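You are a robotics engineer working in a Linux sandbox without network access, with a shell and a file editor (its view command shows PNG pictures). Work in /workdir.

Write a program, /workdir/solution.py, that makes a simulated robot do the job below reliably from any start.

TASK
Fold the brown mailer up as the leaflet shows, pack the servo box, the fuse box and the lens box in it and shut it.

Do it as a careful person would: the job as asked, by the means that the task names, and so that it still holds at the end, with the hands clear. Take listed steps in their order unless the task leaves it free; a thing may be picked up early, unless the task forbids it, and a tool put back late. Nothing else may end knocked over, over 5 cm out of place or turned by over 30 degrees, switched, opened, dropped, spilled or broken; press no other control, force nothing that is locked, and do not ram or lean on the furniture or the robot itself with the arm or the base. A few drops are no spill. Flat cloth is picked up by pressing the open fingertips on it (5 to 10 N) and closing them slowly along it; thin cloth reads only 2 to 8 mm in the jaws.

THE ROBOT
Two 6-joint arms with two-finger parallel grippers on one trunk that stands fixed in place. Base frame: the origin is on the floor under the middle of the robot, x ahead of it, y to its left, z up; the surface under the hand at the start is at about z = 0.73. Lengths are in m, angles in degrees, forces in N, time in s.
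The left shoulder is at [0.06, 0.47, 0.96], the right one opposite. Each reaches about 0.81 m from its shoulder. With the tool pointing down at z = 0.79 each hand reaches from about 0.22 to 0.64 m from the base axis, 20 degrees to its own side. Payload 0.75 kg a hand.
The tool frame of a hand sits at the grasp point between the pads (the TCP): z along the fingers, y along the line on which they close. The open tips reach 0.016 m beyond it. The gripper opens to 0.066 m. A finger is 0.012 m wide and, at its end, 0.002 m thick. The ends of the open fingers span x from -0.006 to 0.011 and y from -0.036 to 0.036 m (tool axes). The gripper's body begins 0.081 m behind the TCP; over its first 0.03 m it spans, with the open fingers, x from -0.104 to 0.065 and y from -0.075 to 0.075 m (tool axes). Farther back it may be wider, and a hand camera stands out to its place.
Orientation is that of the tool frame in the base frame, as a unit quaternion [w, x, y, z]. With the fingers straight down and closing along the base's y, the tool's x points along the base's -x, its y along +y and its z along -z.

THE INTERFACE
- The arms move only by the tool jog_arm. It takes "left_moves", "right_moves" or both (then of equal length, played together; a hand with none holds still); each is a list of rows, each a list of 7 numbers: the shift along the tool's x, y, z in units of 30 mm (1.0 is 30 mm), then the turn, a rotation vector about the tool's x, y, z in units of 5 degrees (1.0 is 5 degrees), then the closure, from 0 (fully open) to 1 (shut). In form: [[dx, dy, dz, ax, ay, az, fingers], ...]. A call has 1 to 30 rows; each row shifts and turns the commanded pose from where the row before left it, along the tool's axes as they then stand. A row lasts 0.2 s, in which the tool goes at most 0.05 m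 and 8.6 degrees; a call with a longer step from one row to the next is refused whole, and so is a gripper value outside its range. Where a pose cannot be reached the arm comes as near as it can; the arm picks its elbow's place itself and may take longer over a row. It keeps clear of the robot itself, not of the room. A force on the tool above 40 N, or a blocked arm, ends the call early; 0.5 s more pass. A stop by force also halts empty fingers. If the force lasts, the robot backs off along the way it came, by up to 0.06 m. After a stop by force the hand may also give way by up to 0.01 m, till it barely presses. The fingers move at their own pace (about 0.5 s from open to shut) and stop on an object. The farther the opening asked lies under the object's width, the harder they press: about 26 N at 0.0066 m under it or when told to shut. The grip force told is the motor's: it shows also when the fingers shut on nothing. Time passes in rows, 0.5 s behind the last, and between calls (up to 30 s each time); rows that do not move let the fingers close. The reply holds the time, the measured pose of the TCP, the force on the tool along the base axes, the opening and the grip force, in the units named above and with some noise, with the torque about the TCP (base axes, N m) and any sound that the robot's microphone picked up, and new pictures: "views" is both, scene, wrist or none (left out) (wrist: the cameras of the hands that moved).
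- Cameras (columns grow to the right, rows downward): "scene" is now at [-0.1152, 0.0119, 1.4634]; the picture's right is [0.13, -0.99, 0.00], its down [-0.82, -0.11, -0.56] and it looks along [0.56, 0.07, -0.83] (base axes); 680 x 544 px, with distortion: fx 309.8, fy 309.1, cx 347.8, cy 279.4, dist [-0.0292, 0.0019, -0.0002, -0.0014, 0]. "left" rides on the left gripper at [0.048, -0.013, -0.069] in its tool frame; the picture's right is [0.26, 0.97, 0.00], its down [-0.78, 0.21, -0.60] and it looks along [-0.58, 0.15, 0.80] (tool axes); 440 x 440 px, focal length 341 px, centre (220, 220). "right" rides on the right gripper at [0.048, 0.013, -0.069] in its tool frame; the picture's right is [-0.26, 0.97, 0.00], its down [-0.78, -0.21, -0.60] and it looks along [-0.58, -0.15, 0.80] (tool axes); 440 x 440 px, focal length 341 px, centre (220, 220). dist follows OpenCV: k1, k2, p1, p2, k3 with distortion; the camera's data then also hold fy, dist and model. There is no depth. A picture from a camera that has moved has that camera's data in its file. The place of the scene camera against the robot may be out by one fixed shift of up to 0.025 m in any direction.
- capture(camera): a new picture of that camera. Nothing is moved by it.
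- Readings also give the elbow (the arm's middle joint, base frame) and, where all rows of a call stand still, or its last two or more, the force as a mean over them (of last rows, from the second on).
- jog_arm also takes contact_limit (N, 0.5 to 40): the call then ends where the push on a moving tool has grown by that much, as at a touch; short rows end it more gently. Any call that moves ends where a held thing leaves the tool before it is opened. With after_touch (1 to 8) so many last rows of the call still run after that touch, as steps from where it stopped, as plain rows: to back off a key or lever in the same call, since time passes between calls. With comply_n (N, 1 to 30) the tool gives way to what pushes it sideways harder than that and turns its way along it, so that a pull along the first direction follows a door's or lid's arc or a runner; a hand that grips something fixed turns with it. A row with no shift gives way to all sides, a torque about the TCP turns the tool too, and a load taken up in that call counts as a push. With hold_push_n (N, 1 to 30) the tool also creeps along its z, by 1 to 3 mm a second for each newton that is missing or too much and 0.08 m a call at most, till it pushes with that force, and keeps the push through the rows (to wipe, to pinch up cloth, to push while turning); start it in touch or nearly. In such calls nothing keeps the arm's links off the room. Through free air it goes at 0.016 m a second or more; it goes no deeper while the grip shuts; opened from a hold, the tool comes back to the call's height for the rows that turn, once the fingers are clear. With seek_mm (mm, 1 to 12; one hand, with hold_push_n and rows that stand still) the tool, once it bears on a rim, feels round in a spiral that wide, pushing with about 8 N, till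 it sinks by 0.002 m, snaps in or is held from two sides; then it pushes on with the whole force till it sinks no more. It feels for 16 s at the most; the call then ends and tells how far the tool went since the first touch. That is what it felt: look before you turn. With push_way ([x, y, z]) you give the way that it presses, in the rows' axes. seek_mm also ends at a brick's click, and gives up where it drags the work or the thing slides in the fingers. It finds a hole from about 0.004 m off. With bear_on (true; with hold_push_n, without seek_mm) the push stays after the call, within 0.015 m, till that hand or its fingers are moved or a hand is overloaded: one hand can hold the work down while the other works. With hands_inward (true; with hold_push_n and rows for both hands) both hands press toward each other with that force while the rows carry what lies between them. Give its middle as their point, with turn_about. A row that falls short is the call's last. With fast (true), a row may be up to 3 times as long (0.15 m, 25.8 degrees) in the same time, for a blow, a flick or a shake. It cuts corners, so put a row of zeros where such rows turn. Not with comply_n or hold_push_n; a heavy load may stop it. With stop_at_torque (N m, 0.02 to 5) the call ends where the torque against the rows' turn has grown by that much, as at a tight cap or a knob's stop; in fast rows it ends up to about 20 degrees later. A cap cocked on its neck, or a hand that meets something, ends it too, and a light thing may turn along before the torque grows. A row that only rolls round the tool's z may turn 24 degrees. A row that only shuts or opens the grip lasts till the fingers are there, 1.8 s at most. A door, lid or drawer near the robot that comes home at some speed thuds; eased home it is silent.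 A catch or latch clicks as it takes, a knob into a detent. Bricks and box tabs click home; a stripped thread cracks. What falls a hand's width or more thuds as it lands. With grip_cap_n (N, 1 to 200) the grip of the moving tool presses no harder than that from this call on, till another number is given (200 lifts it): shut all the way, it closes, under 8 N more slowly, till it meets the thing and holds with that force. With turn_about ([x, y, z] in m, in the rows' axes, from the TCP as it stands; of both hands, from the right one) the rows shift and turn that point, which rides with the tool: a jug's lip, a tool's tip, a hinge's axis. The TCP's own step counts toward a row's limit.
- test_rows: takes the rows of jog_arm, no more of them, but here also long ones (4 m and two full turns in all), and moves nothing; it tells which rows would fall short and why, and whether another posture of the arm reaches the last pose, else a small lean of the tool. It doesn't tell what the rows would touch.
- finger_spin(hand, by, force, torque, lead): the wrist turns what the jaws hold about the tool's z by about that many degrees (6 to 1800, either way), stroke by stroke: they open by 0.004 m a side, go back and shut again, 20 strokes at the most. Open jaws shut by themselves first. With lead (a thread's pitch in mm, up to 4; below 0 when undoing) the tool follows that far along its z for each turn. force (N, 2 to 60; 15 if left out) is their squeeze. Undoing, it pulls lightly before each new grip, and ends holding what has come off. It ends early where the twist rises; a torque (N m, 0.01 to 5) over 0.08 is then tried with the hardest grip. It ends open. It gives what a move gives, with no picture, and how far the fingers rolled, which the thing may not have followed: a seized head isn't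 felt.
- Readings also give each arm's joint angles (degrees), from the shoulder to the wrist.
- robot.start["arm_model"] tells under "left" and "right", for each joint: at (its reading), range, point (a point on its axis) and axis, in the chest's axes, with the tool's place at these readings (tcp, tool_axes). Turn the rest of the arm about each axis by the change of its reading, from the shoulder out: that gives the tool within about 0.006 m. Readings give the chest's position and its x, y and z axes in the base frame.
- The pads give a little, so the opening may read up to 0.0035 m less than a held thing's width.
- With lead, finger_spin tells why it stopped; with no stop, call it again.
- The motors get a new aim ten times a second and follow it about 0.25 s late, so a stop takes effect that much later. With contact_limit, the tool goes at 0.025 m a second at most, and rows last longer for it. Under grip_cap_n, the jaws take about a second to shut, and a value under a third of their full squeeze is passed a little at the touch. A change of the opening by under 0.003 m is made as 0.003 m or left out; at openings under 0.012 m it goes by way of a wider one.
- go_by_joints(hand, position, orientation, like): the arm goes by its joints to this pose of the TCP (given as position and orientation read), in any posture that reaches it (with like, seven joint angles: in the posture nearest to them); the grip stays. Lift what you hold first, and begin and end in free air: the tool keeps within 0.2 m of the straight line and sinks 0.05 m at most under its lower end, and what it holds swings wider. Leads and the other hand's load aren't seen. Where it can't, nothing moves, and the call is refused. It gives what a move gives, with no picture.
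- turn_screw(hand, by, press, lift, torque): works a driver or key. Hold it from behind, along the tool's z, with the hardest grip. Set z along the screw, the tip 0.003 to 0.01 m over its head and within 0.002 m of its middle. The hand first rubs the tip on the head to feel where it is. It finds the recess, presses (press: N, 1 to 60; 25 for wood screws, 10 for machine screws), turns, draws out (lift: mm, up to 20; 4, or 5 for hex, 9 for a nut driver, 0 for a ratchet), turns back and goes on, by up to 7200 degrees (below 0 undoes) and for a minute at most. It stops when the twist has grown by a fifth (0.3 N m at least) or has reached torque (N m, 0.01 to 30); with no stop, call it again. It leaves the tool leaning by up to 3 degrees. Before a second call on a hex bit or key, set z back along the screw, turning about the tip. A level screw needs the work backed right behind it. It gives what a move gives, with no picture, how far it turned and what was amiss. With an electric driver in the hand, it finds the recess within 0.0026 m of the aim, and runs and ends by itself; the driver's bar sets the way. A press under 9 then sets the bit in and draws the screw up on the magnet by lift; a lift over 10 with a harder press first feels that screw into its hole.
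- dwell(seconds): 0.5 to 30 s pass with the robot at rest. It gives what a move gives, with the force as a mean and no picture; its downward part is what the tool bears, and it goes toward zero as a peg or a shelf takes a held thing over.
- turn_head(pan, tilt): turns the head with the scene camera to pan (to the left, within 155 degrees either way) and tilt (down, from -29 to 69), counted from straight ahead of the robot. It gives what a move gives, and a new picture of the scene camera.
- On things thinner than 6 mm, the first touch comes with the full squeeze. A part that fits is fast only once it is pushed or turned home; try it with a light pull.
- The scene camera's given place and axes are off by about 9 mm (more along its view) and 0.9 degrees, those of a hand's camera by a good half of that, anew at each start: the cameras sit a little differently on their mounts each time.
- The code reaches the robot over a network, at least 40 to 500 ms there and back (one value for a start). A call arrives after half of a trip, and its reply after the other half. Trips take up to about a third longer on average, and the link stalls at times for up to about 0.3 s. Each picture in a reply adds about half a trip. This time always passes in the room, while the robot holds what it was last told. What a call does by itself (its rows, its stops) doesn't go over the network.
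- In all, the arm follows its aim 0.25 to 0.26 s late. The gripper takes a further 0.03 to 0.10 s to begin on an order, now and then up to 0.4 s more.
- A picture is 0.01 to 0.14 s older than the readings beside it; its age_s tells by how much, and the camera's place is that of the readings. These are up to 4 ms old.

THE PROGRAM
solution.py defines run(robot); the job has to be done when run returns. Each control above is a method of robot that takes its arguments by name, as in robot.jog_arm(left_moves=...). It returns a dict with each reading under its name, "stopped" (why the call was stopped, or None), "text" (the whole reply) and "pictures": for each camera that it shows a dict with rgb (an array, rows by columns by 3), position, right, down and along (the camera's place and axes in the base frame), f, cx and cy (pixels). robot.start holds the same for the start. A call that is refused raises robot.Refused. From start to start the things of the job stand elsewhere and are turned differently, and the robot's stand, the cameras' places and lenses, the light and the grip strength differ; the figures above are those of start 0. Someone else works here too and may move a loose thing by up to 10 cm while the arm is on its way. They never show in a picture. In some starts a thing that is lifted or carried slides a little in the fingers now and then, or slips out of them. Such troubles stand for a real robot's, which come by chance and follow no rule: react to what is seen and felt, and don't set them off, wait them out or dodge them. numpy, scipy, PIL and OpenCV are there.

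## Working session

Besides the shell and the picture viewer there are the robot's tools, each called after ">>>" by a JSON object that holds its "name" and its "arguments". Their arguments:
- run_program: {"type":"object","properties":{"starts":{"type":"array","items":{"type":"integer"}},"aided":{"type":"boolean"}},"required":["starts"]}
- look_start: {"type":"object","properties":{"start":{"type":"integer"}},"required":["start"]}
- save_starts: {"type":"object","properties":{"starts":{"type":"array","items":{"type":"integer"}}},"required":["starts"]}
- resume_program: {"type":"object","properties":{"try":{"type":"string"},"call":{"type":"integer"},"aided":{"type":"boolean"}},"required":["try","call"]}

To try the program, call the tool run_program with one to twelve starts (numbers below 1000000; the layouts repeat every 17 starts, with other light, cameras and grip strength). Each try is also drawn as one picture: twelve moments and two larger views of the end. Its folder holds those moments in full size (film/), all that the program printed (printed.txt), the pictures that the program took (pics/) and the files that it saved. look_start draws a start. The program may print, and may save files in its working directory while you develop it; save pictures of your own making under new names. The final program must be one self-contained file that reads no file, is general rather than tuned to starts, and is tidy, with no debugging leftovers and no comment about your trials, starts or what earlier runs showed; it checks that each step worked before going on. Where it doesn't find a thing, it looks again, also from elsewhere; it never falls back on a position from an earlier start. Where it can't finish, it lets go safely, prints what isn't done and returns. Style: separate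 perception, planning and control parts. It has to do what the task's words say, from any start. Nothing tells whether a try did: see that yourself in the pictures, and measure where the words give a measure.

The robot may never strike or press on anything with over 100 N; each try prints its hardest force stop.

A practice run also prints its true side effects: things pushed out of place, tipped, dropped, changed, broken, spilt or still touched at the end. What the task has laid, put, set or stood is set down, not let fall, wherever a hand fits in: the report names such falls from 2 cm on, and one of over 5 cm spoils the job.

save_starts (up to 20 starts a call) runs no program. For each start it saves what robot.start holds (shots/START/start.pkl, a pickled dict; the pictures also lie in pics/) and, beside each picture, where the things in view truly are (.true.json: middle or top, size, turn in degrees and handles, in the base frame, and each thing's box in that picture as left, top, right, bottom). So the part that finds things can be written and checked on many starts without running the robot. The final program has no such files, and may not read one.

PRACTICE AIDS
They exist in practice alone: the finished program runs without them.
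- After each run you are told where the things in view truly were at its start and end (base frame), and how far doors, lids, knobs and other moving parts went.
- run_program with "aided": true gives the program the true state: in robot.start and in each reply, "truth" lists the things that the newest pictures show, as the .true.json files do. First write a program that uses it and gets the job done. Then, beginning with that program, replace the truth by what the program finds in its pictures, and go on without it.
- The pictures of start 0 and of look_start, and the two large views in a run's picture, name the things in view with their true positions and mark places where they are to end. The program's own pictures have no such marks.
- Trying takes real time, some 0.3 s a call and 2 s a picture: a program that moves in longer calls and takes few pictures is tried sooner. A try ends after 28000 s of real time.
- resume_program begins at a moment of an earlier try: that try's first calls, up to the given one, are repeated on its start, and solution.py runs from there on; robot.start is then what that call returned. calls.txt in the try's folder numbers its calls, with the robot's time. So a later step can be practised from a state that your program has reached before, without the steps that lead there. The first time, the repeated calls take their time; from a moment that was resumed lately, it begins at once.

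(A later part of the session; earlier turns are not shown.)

```bash
cd /workdir; wc -l src/*.py dev/*.py; cat src/n_job.py
```

```text
   165 src/a_geom.py
   119 src/b_model.py
   470 src/c_belief.py
    81 src/d_table.py
   228 src/f_plan.py
   206 src/g_poses.py
   178 src/h_layout.py
   195 src/k_control.py
   345 src/m_skills.py
   488 src/n_job.py
    20 dev/base.py
    18 dev/cal0.py
    74 dev/cal1.py
    26 dev/cal2.py
    37 dev/cal3.py
    76 dev/dry.py
    36 dev/e1.py
    25 dev/e2.py
    11 dev/ed.py
    20 dev/f1.py
    23 dev/ff.py
    59 dev/fitlib.py
   143 dev/hook.py
    92 dev/hook_old.py
    18 dev/kin.py
    27 dev/kin0.py
     8 dev/lg.py
    31 dev/lib.py
    86 dev/lib0.py
    45 dev/lib1.py
    16 dev/maps.py
    12 dev/mk.py
    13 dev/mont.py
    46 dev/opt.py
    13 dev/plot.py
    28 dev/recal.py
    19 dev/relook.py
    39 dev/s0.py
    22 dev/stiff.py
   204 dev/x0.py
     4 dev/x1.py
    16 dev/x2.py
    34 dev/x3.py
    31 dev/x4.py
    39 dev/x5.py
    25 dev/x6.py
    39 dev/x7.py
    38 dev/x8.py
    20 dev/x9.py
    22 dev/xa.py
    28 dev/xb.py
    18 dev/xc.py
     6 dev/xd.py
  4082 total


# ----------------------------------------------------------------------------
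# The job, step by step
# ----------------------------------------------------------------------------

class Job(Boxes):

    @property
    def lead(self):
        return lead_hand(self.bay)

    @property
    def helper(self):
        return OTHER[self.lead]

    def steps(self):
        return [("find the mailer and calibrate the arms", self.get_bearings),
                ("lay the blank out within reach", self.lay_out),
                ("lift the edges of the side walls", self.lift_side_edges),
                ("raise the back wall", self.raise_back),
                ("raise the front wall", self.raise_front),
                ("turn the ears in", self.turn_ears),
                ("fold and lock the side walls", self.fold_sides),
                ("pack the boxes", self.pack_boxes),
                ("bend the tuck and the wings", self.bend_flaps),
                ("shut the lid", self.shut_lid)]

    def reach_fold(self, hinge, least, act):
        self.ensure(f"fold the {hinge} part", lambda: self.belief.knows(hinge) and self.belief.fold(hinge) >= least, act)

    def get_bearings(self):
        for hand in SIDE:
            self.rig.jump(hand, home(hand))
        for head in (None, (0, 56), (12, 62), (-12, 50)):
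            if head:
                self.rig.call("turn_head", pan=head[0], tilt=head[1])
            view = self.view("scene")
            fit = search_mailer(self.belief, view)
            self.bay = survey_bay(fit.belief, view) if trusted(fit) and fit.score > 40 else None
            if self.bay:
                break
        else:
            raise Failure("the mailer and its bay are not to be seen")
        self.belief.adopt(fit.belief)
        self.ensure("calibrate the arms", lambda: all(self.belief.spread(ZEROS[hand])[3:].max() < 0.012 for hand in SIDE),
                    lambda: self.calibrate(CALIBRATION_VIEWS))
        self.bay = survey_bay(self.belief, self.view("scene")) or self.bay

    def calibrate(self, views):
        """Learns the arms' and cameras' errors by looking at the flat blank in many attitudes."""
        for hand in SIDE:
            for *angles, (u, v), distance in views:
                pose = vantage_near(self.obstacles(hand), self.belief.point(u, SIDE[hand] * v, 0), distance, *angles)
                if pose is not None:
                    with contextlib.suppress(NoWay):
                        self.travel(hand, pose, hold=2)
                        self.look(hand, slip=0)
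                        self.belief.adopt(fit_fingers(self.belief, self.last_views[hand]))
            self.go_home(hand)

    def lay_out(self):
        flat, upright = work_places(self.bay)

        def make_room():
            self.make_room(swept_room(self.belief, flat) + work_room(self.bay, flat, FLAT_WORK_ROOM),
                           work_room(self.bay, upright, UPRIGHT_WORK_ROOM))

        def tow():
            make_room()
            self.tow(flat)

        self.ensure("tow the blank", lambda: lies_at(self.belief, flat, 8 * MM, 3), tow, tries=5)
        self.calibrate(WORKING_VIEWS)
        self.belief.end_calibration()
        make_room()

    def nip(self, hand, nip):
        """Spans a flat panel with the jaws and rolls the hand over the inner finger, which creases the panel up."""
        rig = self.rig

        def pose(roll, opening=FULL_OPENING):
            return nip_pose(self.belief, nip, roll, opening)

        self.approach(hand, lambda: shifted(pose(NIP_LEVEL), 8 * MM * Z))
        rig.land(hand, pose(NIP_LEVEL))
        for stroke in range(2):
            rig.press(hand, nip.push, nip.finger)
            if stroke == 0:
                rig.go(hand, pose(NIP_LEVEL, FULL_OPENING - (nip.gap + 3) * MM), hold=1)
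            rig.grip(hand, 1.0, hold=3, grip_cap_n=6)
            for roll, easing in ((4, False), (nip.roll / 2, False), (nip.roll, False), (nip.roll - 22, True)):
                rig.exert(hand, -Z * nip.push * (0.7 if easing else 1), nip.finger)
                rig.go(hand, pose(roll, rig.opening(hand))._replace(grip=1.0), step_angle=3.5,
                       grip_cap_n=6 if easing else nip.squeeze)
            rig.exert(hand, -4 * Z, nip.finger)
            level = [pose(NIP_LEVEL)] if stroke == 0 or nip.panel == "front" else []
            rig.go(hand, pose(nip.roll - 22), *level, step_angle=4, **FREE_GRIP)

    def lift_edge(self, hand, part, rest):
        nip = nip_for(hand, part)

        def act():
            self.go_home(OTHER[hand])
            with self.folding({nip.panel: (rest, 8)}):
                self.nip(hand, nip)
            self.retire(hand)
            self.measure(hand, [nip.panel])

        self.reach_fold(nip.panel, 0.6 * rest, act)

    def lift_side_edges(self):
        for hand in (self.helper, self.lead):
            self.lift_edge(hand, "inner", 20)

    def raise_back(self):
        hand, wing = self.lead, self.lead + " wing"

        def by_the_wing():
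            self.lift_edge(hand, "wing", 5)
            self.anchor(self.helper)
            with self.folding({"back": (48, 15), "lid": (1, 3), "tuck": (0, 2), wing: (15, 8)}):
                self.swing_back_up(hand)
            self.measure(hand, ["back", "lid", wing])

        def by_the_tuck():
            self.anchor(self.helper)
            with self.folding({"back": (61, 8), "lid": (1, 3), "tuck": (0, 3)}):
                self.bend(hand, "back", 136, lambda angle: back_push_pose(self.belief, hand, angle), "tuck", 0.1785, 0.22)
            self.measure(hand, ["back", "lid", "tuck"])

        self.reach_fold("back", 30, by_the_wing)
        self.reach_fold("back", 56, by_the_tuck)

    def swing_back_up(self, hand):
        """Slides a finger under a wing, grips it, and swings the lid and the back wall up by it."""
        rig = self.rig

        def hold(back, grip=1.0):
            return wing_hold_pose(self.belief, hand, back, grip)

        self.approach(hand, lambda: scoop_pose(self.belief, hand, 145))
        rig.go(hand, scoop_pose(self.belief, hand, 112), hold(0, 0.0), step=0.006)
        rig.go(hand, *(hold(0, grip) for grip in np.linspace(0.1, 0.9, 9)))
        rig.go(hand, hold(0), hold=3, grip_cap_n=14)
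        for angles in (np.linspace(8, 102, 12), np.linspace(92, 60, 4)):
            rig.go(hand, *map(hold, angles), step=0.012)
        rig.grip(hand, 0.6, **FREE_GRIP)
        rig.back_out(hand, 0.05)

    def keep_in_place(self, hand):
        """Anchors the mailer with a hand at the place where its walls are folded."""
        place = work_places(self.bay)[1]
        self.ensure("tow the mailer", lambda: lies_at(self.belief, place, 12 * MM, 4), lambda: self.tow(place))
        self.anchor(hand)

    def raise_front(self):
        hand, nip = self.lead, nip_for(self.lead, "front")

        def act():
            self.keep_in_place(self.helper)
            with self.folding({"front": (22, 8)}):
                self.nip(hand, nip)
            self.look(hand)
            if self.belief.fold("front") > 10:
                with self.folding({"front": (60, 15)}):
                    self.curl_front(hand, nip)
            self.retire(hand)
            self.measure(hand, ["front"])

        room = work_room(self.bay, work_places(self.bay)[1], UPRIGHT_WORK_ROOM)
        self.go_home(hand)
        self.make_room(room, room)
        self.reach_fold("front", 52, act)

    def curl_front(self, hand, nip):
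        """Turns the nipped front wall right over with the outer finger, so that it stays well up."""
        rig, start, inward = self.rig, self.belief.fold("front"), self.belief.axes @ X
        finger = TIP - 0.02 * nip.finger * Y

        def pose(angle):
            return curl_pose(self.belief, nip, start, angle)

        rig.exert(hand, 0)
        rig.go(hand, shifted(pose(start), -4 * MM * inward))
        rig.exert(hand, 3 * inward, at=finger)
        rig.go(hand, pose(start), hold=1)
        for part in (np.linspace(start, 43, 4)[1:], (50, 57, 64), (72, 80, 90), (97, 104, 111), (118, 125, 132, 139)):
            force = 4 * inward if part[-1] <= 90 else 5 * inner_normal(self.belief, "front", {"front": part[-1]})
            rig.exert(hand, force, at=finger)
            rig.go(hand, *map(pose, part), step=0.005)
        rig.wait(10)
        rig.exert(hand, 0)
        rig.go(hand, *map(pose, (125, 110, 95, 80)), shifted(pose(80), -0.01 * inward), step=0.008)

    def turn_ear(self, hand, wall):
        ear = f"{hand} {wall} ear"

        def act():
            if not self.rig.pressing(OTHER[hand]):
                self.go_home(hand)
                self.keep_in_place(OTHER[hand])
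            with self.folding({ear: (90, 15), wall: (self.belief.fold(wall), 4)}):
                self.bend(hand, ear, 150, lambda angle: ear_push_pose(self.belief, hand, wall, angle), ear, 0.0353, 0.07)
            self.measure(hand, [ear, wall])

        self.reach_fold(ear, 80, act)

    def turn_ears(self):
        for hand, wall in itertools.product((self.lead, self.helper), ("back", "front")):
            self.turn_ear(hand, wall)

    def is_locked(self, hand):
        outer, top, inner = map(self.belief.fold, wall_hinges(hand))
        return self.belief.knows(hand + " outer") and abs(outer - 90) < 8 and abs(top + inner - 180) < 14

    def fold_sides(self):
        def first_wall():
            self.anchor(self.lead)
            closing = self.hold_ears(self.helper)
            self.fold_wall(self.lead, lambda: self.draw_upright(self.helper, closing))

        def second_wall():
            self.clamp(self.lead)
            if self.rig.pressing(self.helper):
                self.rig.exert(self.helper, 0)
                self.rig.shift(self.helper, self.belief.axes @ vec(0, 0.01 * SIDE[self.helper], 0.012), step=0.004)
                self.retire(self.helper)
            self.fold_wall(self.helper)

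        self.ensure(f"lock the {self.lead} wall", lambda: self.is_locked(self.lead), first_wall)
        self.ensure(f"lock the {self.helper} wall", lambda: self.is_locked(self.helper), second_wall)
        self.let_go()

    def hold_ears(self, hand):
        """Draws front and back wall most of the way up by their ears; gives the poses that draw them farther."""
        rig = self.rig
        self.approach(hand, lambda: shifted(ear_hold_pose(self.belief, hand, 0), 0.012 * Z))
        poses = [ear_hold_pose(self.belief, hand, share / 10) for share in range(9)]
        with self.folding({"front": (76, 6), "back": (76, 6)}):
            rig.land(hand, poses[0])
            rig.exert(hand, -6 * Z, at=EAR_FLANK)
            rig.go(hand, poses[0], hold=1)
            rig.go(hand, *poses[1:7], step=0.002)
            rig.exert(hand, -12 * Z, at=EAR_FLANK)
            rig.go(hand, poses[6], hold=1)
        for wall in ("front", "back"):
            self.belief.doubt(f"{hand} {wall} ear", 6)
        self.look(hand, slip=2 * MM)
        return poses[7:]

    def draw_upright(self, hand, poses):
        """Closes the hold on the ears till front and back wall stand upright."""
        walls = ("front", "back")
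        for _ in range(4):
            with self.folding({wall: (max(self.belief.fold(wall), 86), 4) for wall in walls}):
                self.rig.go(hand, *poses, step=0.002, step_angle=2, hold=2)
            self.look(*SIDE, slip=1.5 * MM)
            if all(abs(self.belief.fold(wall) - 88) < 2.2 for wall in walls):
                break
            poses = [ear_hold_correction(self.belief, self.rig.goal(hand))]

    def fold_wall(self, hand, when_upright=None):
        """Lifts a side wall, rolls it over the ears and presses its tabs home."""
        rig, s, hinges = self.rig, SIDE[hand], wall_hinges(hand)

        def pose(at):
            return wall_pose(self.belief, hand, between_keys(keys, at))

        def follow(first, last):
            for at in np.arange(first + 0.5, last + 0.1, 0.5):
                rig.exert(hand, pose(at)[1], at=TIP + 0.018 * s * Y)
                rig.go(hand, *(pose(at - less / 8)[0] for less in (3, 2, 1, 0)), step=0.008, hold=int(at > WALL_UPRIGHT))

        keys = np.array(WALL_KEYS, float)
        keys[0, 2] = self.belief.fold(hand + " inner") - 3
        self.approach(hand, lambda: shifted(pose(0)[0], 0.02 * s * self.belief.axes @ Y))
        with self.folding(dict(zip(hinges, ((90, 3), (8, 8), (34, 8))))):
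            rig.go(hand, pose(0)[0], step=0.008)
            follow(0, WALL_UPRIGHT)
        if when_upright:
            when_upright()
        else:
            self.look(hand, slip=1.5 * MM)
        standing = {name: (90, 4) for name in ("front", "back", hand + " front ear", hand + " back ear")}
        with self.folding({**standing, **{name: (90, 15) for name in hinges}}):
            follow(WALL_UPRIGHT, WALL_ROLLED)
            self.lock_wall(hand)
        self.measure(hand, hinges)

    def lock_wall(self, hand):
        """Pinches the rolled wall together and presses it down till both tabs have clicked."""
        rig, clicks = self.rig, self.rig.clicks

        def pinch(opening):
            return wall_pinch_pose(self.belief, hand, opening)

        rig.exert(hand, 2 * Z)
        rig.go(hand, pinch(28), step=0.003)
        rig.go(hand, pinch(20)._replace(grip=1.0), hold=2)
        rig.go(hand, pinch(9.4)._replace(grip=1.0), step=0.003, hold=3)
        for force in (14, 28, 8):
            rig.exert(hand, -force * Z)
            rig.go(hand, rig.goal(hand), hold=3)
        rig.grip(hand, 0.7)
        rig.exert(hand, 0)
        rig.back_out(hand, 0.07)
        if rig.clicks < clicks + 2:
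            rig.go(hand, over_wall_pose(self.belief, hand, 0, 88.5, 76, 4), hold=2)
            rig.land(hand, over_wall_pose(self.belief, hand, 0, 88.5, 64, 4))
            rig.press(hand, 22)
            rig.wait(1)
            rig.press(hand, 0)
            rig.shift(hand, 0.015 * Z)

    def clamp(self, hand):
        """Holds the mailer by a locked side wall."""
        self.approach(hand, lambda: over_wall_pose(self.belief, hand, 10, 89.7, 75, 26), back=0.01)
        self.rig.land(hand, over_wall_pose(self.belief, hand, 10, 89.7, 35, 26), step=0.015)
        self.rig.grip(hand, 1.0, hold=4)
        self.rig.press(hand, 8)

    def pack(self, name):
        def act():
            plan = best_transfer(self.grasps(name), slot(self.belief, name), self.both_obstacles(without=name), True)
            if plan:
                self.transfer(name, *plan, inside=True)
            else:
                self.park([name], Zones(swept_room(self.belief, self.belief.x[POSE])))

        self.ensure(f"pack the {name} box", lambda: is_packed(self.belief, self.box(name)), act, tries=6)

    def pack_boxes(self):
        self.look(slip=2 * MM)
        for name in SLOTS:
            self.pack(name)

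    def hold_inside(self, hand):
        """Holds the mailer down by the packed box on the hand's side."""
        def pose():
            box = self.boxes["fuse" if hand == "left" else "servo"]
            return inside_hold_pose(self.belief, hand, box.place - 9 * MM * self.belief.axes @ X)

        if not self.rig.pressing(hand):
            self.go_home(OTHER[hand])
            self.travel(hand, shifted(pose(), -0.055 * pose().axes[:, 2]))
            self.rig.go(hand, shifted(pose(), 8 * MM * Z))
            self.rig.land(hand, pose())
            self.rig.press(hand, 15)

    def leave_inside(self, hand):
        if self.rig.pressing(hand):
            self.rig.exert(hand, 0)
            self.rig.shift(hand, 5 * MM * Z)
            self.rig.back_out(hand, 0.05)

    def bend_flaps(self):
        def bend(hand, hinge, rest, move):
            def act():
                self.leave_inside(hand)
                self.hold_inside(OTHER[hand])
                with self.folding({hinge: (rest, 15), "lid": (self.belief.fold("lid"), 3)}):
                    move(hand)
                self.measure(hand, [hinge, "lid"])

            self.reach_fold(hinge, 0.82 * rest, act)

        bend(self.helper, "tuck", 60, self.bend_tuck)
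        for hand in (self.helper, self.lead):
            bend(hand, hand + " wing", 103, self.bend_wing)
        self.go_home(self.lead)
        self.leave_inside(self.helper)

    def bend_tuck(self, hand):
        rig = self.rig

        def pose(angle, grip=1.0):
            return tuck_hold_pose(self.belief, hand, angle, grip)

        self.approach(hand, lambda: pose(self.belief.fold("tuck"), 0.6))
        rig.grip(hand, 1.0, hold=4, grip_cap_n=14)
        rig.go(hand, *map(pose, np.linspace(self.belief.fold("tuck"), 105, 13)), step_angle=5)
        rig.wait(6)
        rig.go(hand, *map(pose, np.linspace(105, 68, 5)), step_angle=5)
        rig.grip(hand, 0.7, **FREE_GRIP)
        rig.back_out(hand, 0.07)

    def bend_wing(self, hand):
        """Folds a wing right over and pinches it to the lid, so that it springs back no farther than square."""
        rig, wing = self.rig, hand + " wing"

        def pose(angle):
            return wing_pose(self.belief, hand, angle)

        def normal(angle):
            return inner_normal(self.belief, wing, {wing: angle})

        self.approach(hand, lambda: shifted(pose(self.belief.fold(wing)), -0.01 * normal(self.belief.fold(wing))), 0.04)
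        angles = [self.belief.fold(wing)] + [a for a in (30, 60, 90, 115, 140) if a > self.belief.fold(wing) + 5]
        for first, last in zip(angles, angles[1:]):
            force = 3 * normal(last - 10) * ((0.3, 1, 0) if last > 120 else 1)
            rig.exert(hand, force, at=TIP + 0.025 * SIDE[hand] * Y)
            rig.go(hand, *map(pose, np.linspace(first, last, 5)[1:]), step=0.006)
        rig.exert(hand, 0)
        rig.go(hand, pose(160), pose(175)._replace(grip=1.0), hold=4, grip_cap_n=9)
        rig.wait(10)
        rig.go(hand, *map(pose, (160, 140, 120, 100, 80)), step=0.008, **FREE_GRIP)
        rig.back_out(hand, 0.04)

    def hold_wall(self, hand):
        self.bear_on(hand, lambda: wall_hold_pose(self.belief, hand), 18, -SIDE[hand])

    def shut_lid(self):
        def crease():
            self.hold_wall(self.helper)
            with self.folding({"lid": (49, 10), "tuck": (60, 8)}):
                self.crease_lid(self.lead)
            self.measure(self.lead, ["lid", "tuck"])

        def shut():
            self.reach_fold("lid", 35, crease)
            self.hold_wall(self.helper)
            with self.folding({"lid": (88, 12), "tuck": (90, 4), "left wing": (90, 4), "right wing": (90, 4)}):
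                self.tuck_in(self.lead)
            self.go_home(self.helper)
            self.measure(self.lead, ["lid"])

        self.reach_fold("lid", 86, shut)

    def crease_lid(self, hand):
        """Draws the lid forward by the root of its tuck and holds it there till its crease has set."""
        rig = self.rig

        def pose(lid, tuck):
            return crease_pose(self.belief, hand, lid, tuck)

        def short_of_tuck():
            return shifted(pose(self.belief.fold("lid"), self.belief.fold("tuck")), -8 * MM * inner_normal(self.belief, "tuck", {}))

        self.approach(hand, short_of_tuck, back=0.02)
        rig.go(hand, pose(self.belief.fold("lid"), self.belief.fold("tuck")), step=0.004)
        angles = [self.belief.fold("lid")] + [a for a in (12, 25, 40, 55, 68, 78) if a > self.belief.fold("lid") + 3]
        for first, last in zip(angles, angles[1:]):
            along, _, across = self.belief.frames({"lid": last})["lid"][0].T
            rig.exert(hand, 2.7 * across - 4 * along)
            rig.go(hand, pose((first + last) / 2, 72), pose(last, 72), step=0.008)
        rig.wait(10)
        rig.exert(hand, 0)
        rig.go(hand, pose(65, 65), pose(52, 60), pose(40, 55), step=0.008)
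        self.retire(hand, 0.02)

    def tuck_in(self, hand):
        """Squeezes the tuck under the lid, steers it in behind the front wall, and presses the lid down."""
        rig, s = self.rig, SIDE[hand]

        def angles(at):
            keys = [(self.belief.fold("lid"), self.belief.fold("tuck")), (53, 78), (54, 96), (55, 113), (62, 114), (70, 107)]
            return between_keys(keys, at)

        def pose(at):
            return straddle_pose(self.belief, hand, *angles(at))

        self.approach(hand, lambda: shifted(pose(0), 8 * MM * Z), back=0.02)
        for at in np.arange(0.5, 5.1, 0.5):
            folds = dict(zip(("lid", "tuck"), angles(at)))
            rig.exert(hand, min(3, 1 + at) * inner_normal(self.belief, "tuck", folds)
                      + np.interp(at, (0, 3, 5), (0, 1, 2.5)) * inner_normal(self.belief, "lid", folds))
            rig.go(hand, pose(at - 0.25), pose(at), step=0.005, step_angle=3)
        rig.exert(hand, -3 * Z, at=TIP + 0.025 * s * Y)
        rig.go(hand, lid_press_pose(self.belief, hand, 71, 46, -24), lid_press_pose(self.belief, hand, 72), step_angle=3)
        rig.go(hand, *(lid_press_pose(self.belief, hand, lid) for lid in (78, 84, 91)), step=0.005)
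        rig.press(hand, 6, s)
        rig.wait(10)
        self.retire(hand)


def run(robot):
    job = Job(robot)
    steps = job.steps()
    try:
        while steps:
            steps[0][1]()
            steps.pop(0)
        print("The mailer is folded, packed and shut.")
    except Failure as failure:
        print(f"Stopped: {failure}. Not done: {'; '.join(name for name, _ in steps)}.")
    with contextlib.suppress(Failure):
        job.let_go()
```

```bash
cd /workdir; cat src/a_geom.py src/b_model.py src/g_poses.py
```

```text
import contextlib
import copy
import heapq
import itertools
import re
from collections import namedtuple

import cv2
import numpy as np
from scipy.ndimage import map_coordinates
from scipy.spatial import ConvexHull, cKDTree
from scipy.spatial.transform import Rotation

# ----------------------------------------------------------------------------
# Geometry and arm kinematics
# ----------------------------------------------------------------------------

MM = 0.001
TABLE = 0.73
PLATE_FRONT, PLATE_TOP = 0.18, 0.83  # the plate that carries the arms
X, Y, Z = np.eye(3)
DOWN = np.diag([-1.0, 1.0, -1.0])
SIDE = {"left": 1, "right": -1}
OTHER = {"left": "right", "right": "left"}


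class Failure(Exception):
    """A step that cannot be completed."""


class NoWay(Failure):
    """A move that cannot be planned; nothing has moved."""


def vec(*values):
    return np.array(values, float)


def unit(vectors):
    return vectors / (np.linalg.norm(vectors, axis=-1, keepdims=True) + 1e-12)


def turn(axis, angle):
    """Rotation matrix about a unit axis (radians)."""
    k = np.array([[0, -axis[2], axis[1]], [axis[2], 0, -axis[0]], [-axis[1], axis[0], 0]])
    return np.eye(3) + np.sin(angle) * k + (1 - np.cos(angle)) * k @ k


def rot(axis, degrees):
    return turn(axis, np.radians(degrees))


def from_rotvec(v):
    angle = np.linalg.norm(v)
    return turn(v / angle, angle) if angle > 1e-12 else np.eye(3)


def to_rotvec(matrix):
    return Rotation.from_matrix(matrix).as_rotvec()


def wrap(angle, period=2 * np.pi):
    return (angle + period / 2) % period - period / 2


SHOULDER = {"left": vec(0.06, 0.47, 0.96), "right": vec(0.06, -0.47, 0.96)}
UPPER_ARM, UPPER_ARM_SKEW = np.hypot(0.05955, 0.3), np.arctan2(0.05955, 0.3)
FOREARM, WRIST_TO_TCP = 0.3, 0.1997
FLANGE = np.array([[0, 0, 1.0], [0, 1, 0], [-1, 0, 0]])


def chain(hand, q):
    """Tool position, tool axes, and a point and the axis of each joint."""
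    shoulder, waist = SHOULDER[hand], turn(Z, q[0])
    elbow = shoulder + waist @ turn(Y, q[1] + UPPER_ARM_SKEW) @ (UPPER_ARM * Z)
    forearm = waist @ turn(Y, q[1] + q[2] - np.pi / 2)
    wrist = elbow + FOREARM * forearm[:, 0]
    rolled = forearm @ turn(X, q[3])
    axes = rolled @ turn(Y, q[4]) @ turn(X, q[5]) @ FLANGE
    points = np.array([shoulder, shoulder, elbow, wrist, wrist, wrist])
    directions = np.array([Z, waist[:, 1], waist[:, 1], forearm[:, 0], rolled[:, 1], axes[:, 2]])
    return wrist + WRIST_TO_TCP * axes[:, 2], axes, points, directions


def inverse_kinematics(hand, position, axes, near):
    """The joint angles nearest to `near` that give this tool pose, or None."""
    d = position - WRIST_TO_TCP * axes[:, 2] - SHOULDER[hand]
    cosine = (d @ d - UPPER_ARM ** 2 - FOREARM ** 2) / (2 * UPPER_ARM * FOREARM)
    if abs(cosine) > 1:
        return None
    bend, waist = np.arccos(cosine), np.arctan2(d[1], d[0])
    shoulder = (np.arctan2(np.hypot(d[0], d[1]), d[2]) - UPPER_ARM_SKEW
                - np.arctan2(FOREARM * np.sin(bend), UPPER_ARM + FOREARM * cosine))
    elbow = bend + UPPER_ARM_SKEW
    m = (turn(Z, waist) @ turn(Y, shoulder + elbow - np.pi / 2)).T @ axes @ FLANGE.T
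    roll, pitch, spin = np.arctan2(m[1, 0], -m[2, 0]), np.arccos(np.clip(m[0, 0], -1, 1)), np.arctan2(m[0, 1], m[0, 2])
    options = [near + wrap(vec(waist, shoulder, elbow, *wrist) - near)
               for wrist in ((roll, pitch, spin), (roll + np.pi, -pitch, spin + np.pi))]
    return min(options, key=lambda q: np.abs(q - near).sum())


def upright_joints(hand, position, axes):
    """The joint angles for a tool pose with the wrist bent the usual way and not wound up, or None."""
    q = inverse_kinematics(hand, position, axes, vec(0, 0, 1.5, 0, 1, 0))
    return q if q is None or q[4] > 0 else wrap(q * (1, 1, 1, 1, -1, 1) + (0, 0, 0, np.pi, 0, np.pi))


def read_pose(reply, hand):
    w, x, y, z = reply[hand + "_orientation"]
    return vec(*reply[hand + "_position"]), Rotation.from_quat([x, y, z, w]).as_matrix()


def read_joints(reply, hand):
    """Joint angles as the motors read them, refined by the finer reading of the tool's pose."""
    j, s = np.radians(reply[hand + "_joint angles"]), -SIDE[hand]
    coarse = vec(s * j[0], j[1], j[3], s * j[4], j[5], s * j[6])
    fine = inverse_kinematics(hand, *read_pose(reply, hand), coarse)
    return coarse if fine is None else fine


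def box_corners(low, high):
    return np.array([(x, y, z) for x in (low[0], high[0]) for y in (low[1], high[1]) for z in (low[2], high[2])]) * MM


def surface_points(corners, spacing):
    """Points spread over the convex hull of some corners."""
    points = []
    for a, b, c in corners[ConvexHull(corners).simplices]:
        n = int(np.ceil(max(np.linalg.norm(d) for d in (b - a, c - a, c - b)) / spacing))
        points += [a + (b - a) * i / n + (c - a) * j / n for i in range(n + 1) for j in range(n + 1 - i)]
    points = np.vstack([corners, points])
    return points[np.union1d(np.unique(np.round(points / spacing), axis=0, return_index=True)[1], range(len(corners)))]


# The hand, as convex solids in the tool frame. A finger's y counts from the inner face of its tip.
TIP = vec(1.5, 0, 17) * MM
FULL_OPENING = 0.066
FINGER = np.vstack([box_corners((x0, y0, z), (x1, y1, z))[::2] for z, x0, x1, y0, y1 in (
    (17, -4, 7.5, 0, 1.5), (-33, -19, 23, 5, 25), (-52, -26, 32, 7, 28), (-72, -17, 20, 8, 28))])
HAND_BODY = [box_corners((-20, -75, -95), (22, 75, -71)), box_corners((-42, -22, -130), (32, 22, -92)),
             box_corners((-36, -36, -215), (36, 36, -130)), box_corners((-104, -24, -134), (-42, 24, -92)),
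             box_corners((43, -25, -89), (65, 25, -68))]
FINGER_POINTS = surface_points(FINGER, 3 * MM)
BODY_POINTS = np.vstack([surface_points(part, 8 * MM) for part in HAND_BODY])


def both_fingers(points, opening):
    return [(points + Y * opening / 2) * (1, s, 1) for s in (1, -1)]


Pose = namedtuple("Pose", "position axes grip")


def grip_for(millimetres):
    """The closure that leaves the jaws this far open."""
    return float(np.clip(1 - millimetres * MM / FULL_OPENING, 0, 1))


def at_tip(point, axes, grip=1.0, finger=0):
    """The pose that puts a fingertip at a point; finger is +1 or -1 along the tool's y, 0 for between."""
    return Pose(point - axes @ (TIP + Y * finger * FULL_OPENING / 2 * (1 - grip)), axes, grip)


def shifted(pose, by):
    return pose._replace(position=pose.position + by)

# ----------------------------------------------------------------------------
# The mailer: a tree of rigid panels. Its frame stands on the table under the
# middle of the floor, with u toward the lid, v to the left and z up.
# ----------------------------------------------------------------------------

CARD = 3 * MM


class Panel:
    """One panel as it lies in the flat blank; a positive fold lifts it off the table."""

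    def __init__(self, parent, hinge, outward, outline):
        self.parent = parent
        self.hinge = vec(hinge[0] * MM, hinge[1] * MM, CARD / 2)
        self.outward = vec(*outward, 0)
        self.axis = np.cross(self.outward, Z)
        self.outline = np.array([(u * MM, v * MM, CARD / 2) for u, v in outline])


def mirrored(half):
    return half + [(u, -v) for u, v in reversed(half)]


def make_panels():
    panels = {
        "floor": Panel(None, (0, 0), (1, 0), mirrored([(-56.5, 93), (56.5, 93)])),
        "front": Panel("floor", (-56.5, 0), (-1, 0),
                       mirrored([(-106, 4), (-110, 9.5), (-115.7, 11.5), (-115.7, 89.7), (-56.5, 89.7)])),
        "back": Panel("floor", (56.5, 0), (1, 0), mirrored([(56.5, 89.7), (115.8, 89.7)])),
        "lid": Panel("back", (115.8, 0), (1, 0), mirrored([(115.8, 82), (225.5, 82)])),
        "tuck": Panel("lid", (225.5, 0), (1, 0),
                      mirrored([(225.5, 78), (260.3, 78), (269, 74.7), (275.3, 68.7), (279.3, 60)])),
    }
    ear = [(60.4, 89.7), (60.4, 137), (64.5, 141.5), (98.6, 141.5), (112.3, 116.6), (114.6, 89.7)]
    wing = [(118.8, 82), (121.7, 95), (128.3, 104.8), (137.6, 114), (147.9, 122), (165.5, 132.4),
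            (202.4, 132.4), (220.3, 82)]
    inner = [(-54, 159), (-51.3, 216), (-41, 216), (-39, 219), (-20, 219), (-18, 216)]
    inner += [(-u, v) for u, v in reversed(inner)]
    for side, s in SIDE.items():
        for name, parent, v, outline in (
                ("front ear", "front", 89.7, [(-u, v) for u, v in ear]),
                ("back ear", "back", 89.7, ear),
                ("wing", "lid", 82, wing),
                ("outer", "floor", 93, [(-58, 93), (-58, 152.3), (58, 152.3), (58, 93)]),
                ("top", side + " outer", 152.3, [(-54.3, 152.3), (-54, 159), (54, 159), (54.3, 152.3)]),
                ("inner", side + " top", 159, inner)):
            panels[f"{side} {name}"] = Panel(parent, (0, s * v), (0, s), [(a, s * b) for a, b in outline])
    return panels


PANELS = make_panels()
HINGES = list(PANELS)[1:]


def lineage(name):
    """The hinges between the floor and this panel."""
    return [] if name == "floor" else lineage(PANELS[name].parent) + [name]


def panel_frames(origin, axes, folds):
    """For each panel the rotation and shift that take its flat coordinates to the base frame."""
    frames = {"floor": (axes, origin)}
    for name in HINGES:
        panel = PANELS[name]
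        rotation, shift = frames[panel.parent]
        folded = rotation @ turn(panel.axis, folds[name])
        frames[name] = folded, shift + (rotation - folded) @ panel.hinge
    return frames


def inside_outline(outline, points):
    """Which points lie within a polygon (first two coordinates)."""
    a, b = outline[:, None, :2], np.roll(outline, -1, 0)[:, None, :2]
    u, v = points[..., 0], points[..., 1]
    crosses = (a[..., 1] > v) != (b[..., 1] > v)
    along = (v - a[..., 1]) / np.where(crosses, b[..., 1] - a[..., 1], 1)
    return (crosses & (u < a[..., 0] + along * (b[..., 0] - a[..., 0]))).sum(0) % 2 == 1


def edge_pieces(longest=20 * MM, samples=5):
    """Short stretches of the edges of both faces of all panels: their panels and flat sample points."""
    names, points = [], []
    for name, panel in PANELS.items():
        for a, b in zip(panel.outline, np.roll(panel.outline, -1, 0)):
            length = np.linalg.norm(b - a)
            if length > 9 * MM:
                count = int(np.ceil(length / longest))
                for piece in np.linspace(a, b, count * samples + 2)[1:-1].reshape(count, samples, 3):
                    names += [name, name]
                    points += [piece - Z * CARD / 2, piece + Z * CARD / 2]
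    return np.array(names), np.array(points)


EDGE_PANELS, EDGE_POINTS = edge_pieces()


def cross_z(a, b):
    return a[..., 0] * b[..., 1] - a[..., 1] * b[..., 0]


def cast_rays(frames, eye, targets):
    """What rays from an eye through targets meet first on the mailer.

    Gives the range as a share of the target's (infinite for a miss) and the face's normal (zero on a cut rim).
    """
    nearest, normals = np.full(len(targets), np.inf), np.zeros((len(targets), 3))
    for name, (rotation, shift) in frames.items():
        outline = PANELS[name].outline
        start, rays = (eye - shift) @ rotation, (targets - eye) @ rotation + 1e-12
        enter, leave = np.sort((vec(0, CARD)[:, None] - start[2]) / rays[:, 2], 0)
        on_face = (enter > 0) & inside_outline(outline, start + enter[:, None] * rays)
        corners, sides = (outline - start)[:, None], (np.roll(outline, -1, 0) - outline)[:, None]
        across, along = (cross_z(corners, line) / cross_z(rays, sides) for line in (sides, rays))
        on_rim = (along >= 0) & (along <= 1) & (across > np.maximum(enter, 0)) & (across < leave)
        share = np.where(on_face, enter, np.where(on_rim, across, np.inf).min(0))
        hits = share < nearest
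        nearest[hits], normals[hits] = share[hits], np.outer(on_face[hits] * np.sign(start[2]), rotation[:, 2])
    return nearest, normals


def pushing_pose(belief, hinge, angle, spot, axes, grip=1.0, finger=0, panel=None, folds=None):
    """The pose whose fingers hold a hinge at an angle by bearing on a panel's outer face.

    The fingertip is near `spot` (flat u, v in mm); where the finger's flank would meet the panel first,
    the hand stands back by that much.
    """
    panel = panel or hinge
    rotation, shift = belief.frames({**(folds or {}), hinge: angle})[panel]
    pose = at_tip(rotation @ vec(*spot, 0) * MM + shift, axes, grip, finger)
    flat = (finger_cloud(pose, finger) - shift) @ rotation
    intrusion = flat[beside_panel(panel, flat) < 1.5 * MM, 2].max(initial=0)
    return pose._replace(position=pose.position - intrusion * rotation[:, 2])


def inner_normal(belief, panel, folds):
    return belief.frames(folds)[panel][0][:, 2]


def anchor_pose(belief, hand):
    """Both open fingers on a flat side wall, which keeps the blank from sliding and from turning."""
    return at_tip(belief.point(0, SIDE[hand] * 150, 5), belief.axes @ attitude(hand, 32, 0, -90), 0.0)


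TowHold = namedtuple("TowHold", "panel u v angles")


def towing_pose(belief, hand, hold):
    """The fingertips together on a flat panel; the hand's attitude does not follow the mailer's."""
    return at_tip(belief.point(hold.u, SIDE[hand] * hold.v, 5), attitude(hand, *hold.angles), 0.94)


def towed(pose, start, end):
    """Where a hand goes when the spot under its fingertips goes with the mailer from one place to another."""
    spot = (pose.position + pose.axes @ TIP - vec(*start[:2], 0)) * (1, 1, 0)
    return shifted(pose, vec(*(end - start)[:2], 0) + turn(Z, end[2] - start[2]) @ spot - spot)


Nip = namedtuple("Nip", "panel spot finger tilt roll gap push squeeze")
NIP_LEVEL = -2.7  # the roll at which one finger stands on the card and the other on the table


def nip_for(hand, part):
    """How a hand creases up a flat panel; `finger` is the one that stands on the card."""
    s = SIDE[hand]
    return {"inner": Nip(hand + " inner", (0, 216 * s), -s, 0, 42, 5, 15, 6),
            "wing": Nip(hand + " wing", (184, 132.4 * s), -s, -28, 33, 8, 15, 6),
            "front": Nip("front", (-115.7, -35 * s), s, -25, 40, 3.5, 19, 11)}[part]


def nip_axes(outward, nip, roll):
    closing = -nip.finger * outward
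    upright = np.array([np.cross(closing, -Z), closing, -Z]).T
    return rot(np.cross(outward, Z), roll) @ rot(closing, nip.tilt) @ upright


def tilt_rise(nip):
    """How much higher the middle of a tilted fingertip is than its lower corner."""
    return 5.75 * MM * abs(np.sin(np.radians(nip.tilt)))


def nip_pose(belief, nip, roll, opening=FULL_OPENING):
    """One finger stands on the card behind a hinge, the other at the panel's edge; a roll lifts that edge."""
    outward = belief.axes @ PANELS[nip.panel].outward
    foot = belief.point(*nip.spot, 3.3) - (FULL_OPENING - nip.gap * MM) * outward
    rise = tilt_rise(nip) + 2.5 * MM * np.sin(np.radians(roll))
    return at_tip(foot + Z * rise, nip_axes(outward, nip, roll), grip_for(opening / MM), nip.finger)


def curl_pose(belief, nip, start, angle):
    """The outer finger of the nip, turning the front wall over from the angle `start`."""
    inward, under = belief.axes @ X, np.interp(angle, (55, 90), (59 * np.sin(np.radians(start)) - 4, 21))
    if angle < 84:
        point = belief.point(*nip.spot, 0, "front", {"front": angle}) + (0.1 * inward - Z) * under * MM
    else:
        point = belief.point(nip.spot[0] + under, nip.spot[1], 0, "front", {"front": angle})
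    grip = np.interp(angle, (min(start, 70), 80), (0, 0.67))
    return at_tip(point + Z * tilt_rise(nip), nip_axes(-inward, nip, 0), grip, -nip.finger)


def scoop_pose(belief, hand, v):
    """The hand leaning over, its lower finger on the table, to slide under a wing."""
    s = SIDE[hand]
    return at_tip(belief.point(184, s * v, 4.5), belief.axes @ attitude(hand, 52), 0.0, s)


def wing_hold_pose(belief, hand, back, grip=1.0):
    """The hand holding a wing while the back wall, and the lid with it, stand at an angle."""
    s, wing, along = SIDE[hand], hand + " wing", scoop_pose(belief, hand, 0).axes[:, 2]
    closing = -unit(np.cross(along, belief.axes @ rot(-Y, back) @ X))
    folds = {"back": back, wing: np.degrees(np.arctan(np.tan(np.radians(36)) * np.cos(np.radians(back))))}
    axes = np.array([np.cross(closing, along), closing, along]).T
    return at_tip(belief.point(184, s * 110, 1.5, wing, folds), axes, grip, s)


def back_push_pose(belief, hand, angle):
    return pushing_pose(belief, "back", angle, (235, SIDE[hand] * 55), belief.axes @ attitude(hand, 45), panel="tuck")


def ear_push_pose(belief, hand, wall, angle):
    share = min(1, angle / 138)
    u, angles = (-90, (35, 5, 70)) if wall == "front" else (82, (43 + 9 * share, -10 - 4 * share, 75 - 13 * share))
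    axes = belief.axes @ attitude(hand, *angles)
    return pushing_pose(belief, f"{hand} {wall} ear", angle, (u, SIDE[hand] * 125), axes)


EAR_FLANK = TIP + vec(9.95, 0, -14) * MM


def ear_hold_pose(belief, hand, share):
    """The fingers' flanks on the two ears of a side; as `share` goes to 1 they draw front and back wall upright."""
    s = SIDE[hand]
    axes = belief.axes @ attitude(hand, 52, 0, 90) @ rot(vec(0.956, 0, 0.292), -14 * s)
    folds = {wall: belief.fold(wall) + share * (92 - belief.fold(wall)) for wall in ("front", "back")}
    front, back = (belief.point(u, 133 * s, 1.5, f"{hand} {wall} ear", folds) for u, wall in zip((-103.3, 103.3), folds))
    return Pose((front + back) / 2 - axes @ EAR_FLANK, axes, grip_for(abs((back - front) @ axes[:, 1]) / MM - 14))


def ear_hold_correction(belief, pose, upright=88):
    """The ear hold closed or opened, and rocked, so that front and back wall come nearer to upright."""
    front, back = belief.fold("front"), belief.fold("back")
    narrower = 0.6 * MM * (2 * upright - front - back)
    pose = swung(pose, pose.position + pose.axes @ TIP, belief.axes @ Y, np.clip(1.2 * (front - back), -4, 4))
    return shifted(pose, -0.42 * narrower * Z)._replace(grip=min(1, pose.grip + narrower / FULL_OPENING))


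WALL_KEYS = (  # outer, top and inner fold; the finger's reach past the inner hinge; lean, pitch, spin; opening; u; push
    (0, 0, 20, 52, 44, 0, 90, 40, 20, 0),
    (0, 3, 36, 49, 44, 0, 90, 40, 20, 1),
    (0, 3, 36, 24, 44, 0, 90, 40, 20, 1),
    (16, 8, 36, 23, 48, 0, 90, 40, 20, 2),
    (45, 8, 40, 27, 34, -8, 125, 37, 12, 2),
    (90, 8, 42, 32, 16, -22, 175, 34, 8, 2),
    (68, 2, 30, 6, 18, -22, 175, 34, 8, 0),
    (90, 6, 34, 6, 14, -24, 180, 34, 8, 3),
    (91, 40, 40, 6, 8, -24, 180, 34, 8, 9),
    (91, 68, 40, 7, 3, -24, 180, 34, 8, 7),
    (91, 88, 42, 9, 0, -24, 180, 34, 8, 4),
    (90, 94, 48, 27, 0, -24, 180, 38, 8, 2),
    (90, 96, 60, 52, 0, -24, 180, 38, 8, 1))
WALL_UPRIGHT, WALL_ROLLED = 7, len(WALL_KEYS) - 1


def wall_hinges(hand):
    return [f"{hand} {part}" for part in ("outer", "top", "inner")]


def wall_pose(belief, hand, keys):
    """The finger that lifts a side wall and rolls it over its ears, and the force that it needs."""
    *angles, reach, lean, pitch, spin, opening, u, push = keys
    folds, inner, s = dict(zip(wall_hinges(hand), angles)), hand + " inner", SIDE[hand]
    axes = belief.axes @ attitude(hand, lean, pitch, spin)
    pose = pushing_pose(belief, inner, folds[inner], (u, s * (159 + reach)), axes, grip_for(opening), s, folds=folds)
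    return off_table(pose, 3 * MM), push * inner_normal(belief, inner, folds)


def over_wall_pose(belief, hand, u, v, z, opening):
    return at_tip(belief.point(u, SIDE[hand] * v, z), belief.axes @ attitude(hand, 0, -24, 180), grip_for(opening))


def wall_pinch_pose(belief, hand, opening):
    """The jaws round a rolled side wall at this opening, the outer finger at the outer wall."""
    return over_wall_pose(belief, hand, 8, 94.5 - opening / 2, 12, opening)


def inside_hold_pose(belief, hand, spot):
    """Shut fingers on the packed box that stands at a spot, which holds the mailer down."""
    return at_tip(spot + Z * (BOX_HEIGHT + 2 * MM), belief.axes @ attitude(hand, 8, -26, 180))


def wall_hold_pose(belief, hand):
    """One finger on top of a side wall, the hand leaning out of the lid's way."""
    s = SIDE[hand]
    return at_tip(belief.point(0, s * 89.5, 62.3), belief.axes @ attitude(hand, 55), 0.55, -s)


def tuck_hold_pose(belief, hand, angle, grip=1.0):
    point = belief.point(256, SIDE[hand] * 58, 1.5, "tuck", {"tuck": angle})
    return at_tip(point, belief.axes @ attitude(hand, 72, -angle, -90), grip)


def wing_pose(belief, hand, angle):
    """One finger behind the lid, the other folding a wing toward it."""
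    s, opening = SIDE[hand], np.interp(angle, (0, 100, 120, 140, 160, 175), (52, 48, 41, 30, 19, 9))
    axes = belief.axes @ attitude(hand, 70, 0, -90)
    return pushing_pose(belief, hand + " wing", angle, (172, s * 120), axes, grip_for(opening), s)


def crease_pose(belief, hand, lid, tuck):
    """The fingers on the root of the tuck, drawing the lid forward."""
    share = np.clip((lid + tuck - 60) / 116, 0, 1)
    axes = belief.axes @ attitude(hand, 35 - 28 * share, -5 - 44 * share)
    return pushing_pose(belief, "tuck", tuck, (238.5, -SIDE[hand] * 30), axes, 0.94, folds={"lid": lid})


def straddle_pose(belief, hand, lid, tuck, reach=31):
    """One finger on the tuck and one on the lid, astride their crease."""
    s, opening = SIDE[hand], 2 * reach * np.cos(np.radians(tuck / 2)) + 3.3
    axes = belief.axes @ attitude(hand, 12, 90 - lid - tuck / 2, 90)
    return pushing_pose(belief, "tuck", tuck, (225.5 + reach, -s * 30), axes, grip_for(opening), -s, folds={"lid": lid})


def lid_press_pose(belief, hand, lid, opening=52, pitch=-12):
    s, axes = SIDE[hand], belief.axes @ attitude(hand, 12, pitch, 90)
    return pushing_pose(belief, "lid", lid, (194.5, -s * 30), axes, grip_for(opening), s)
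```

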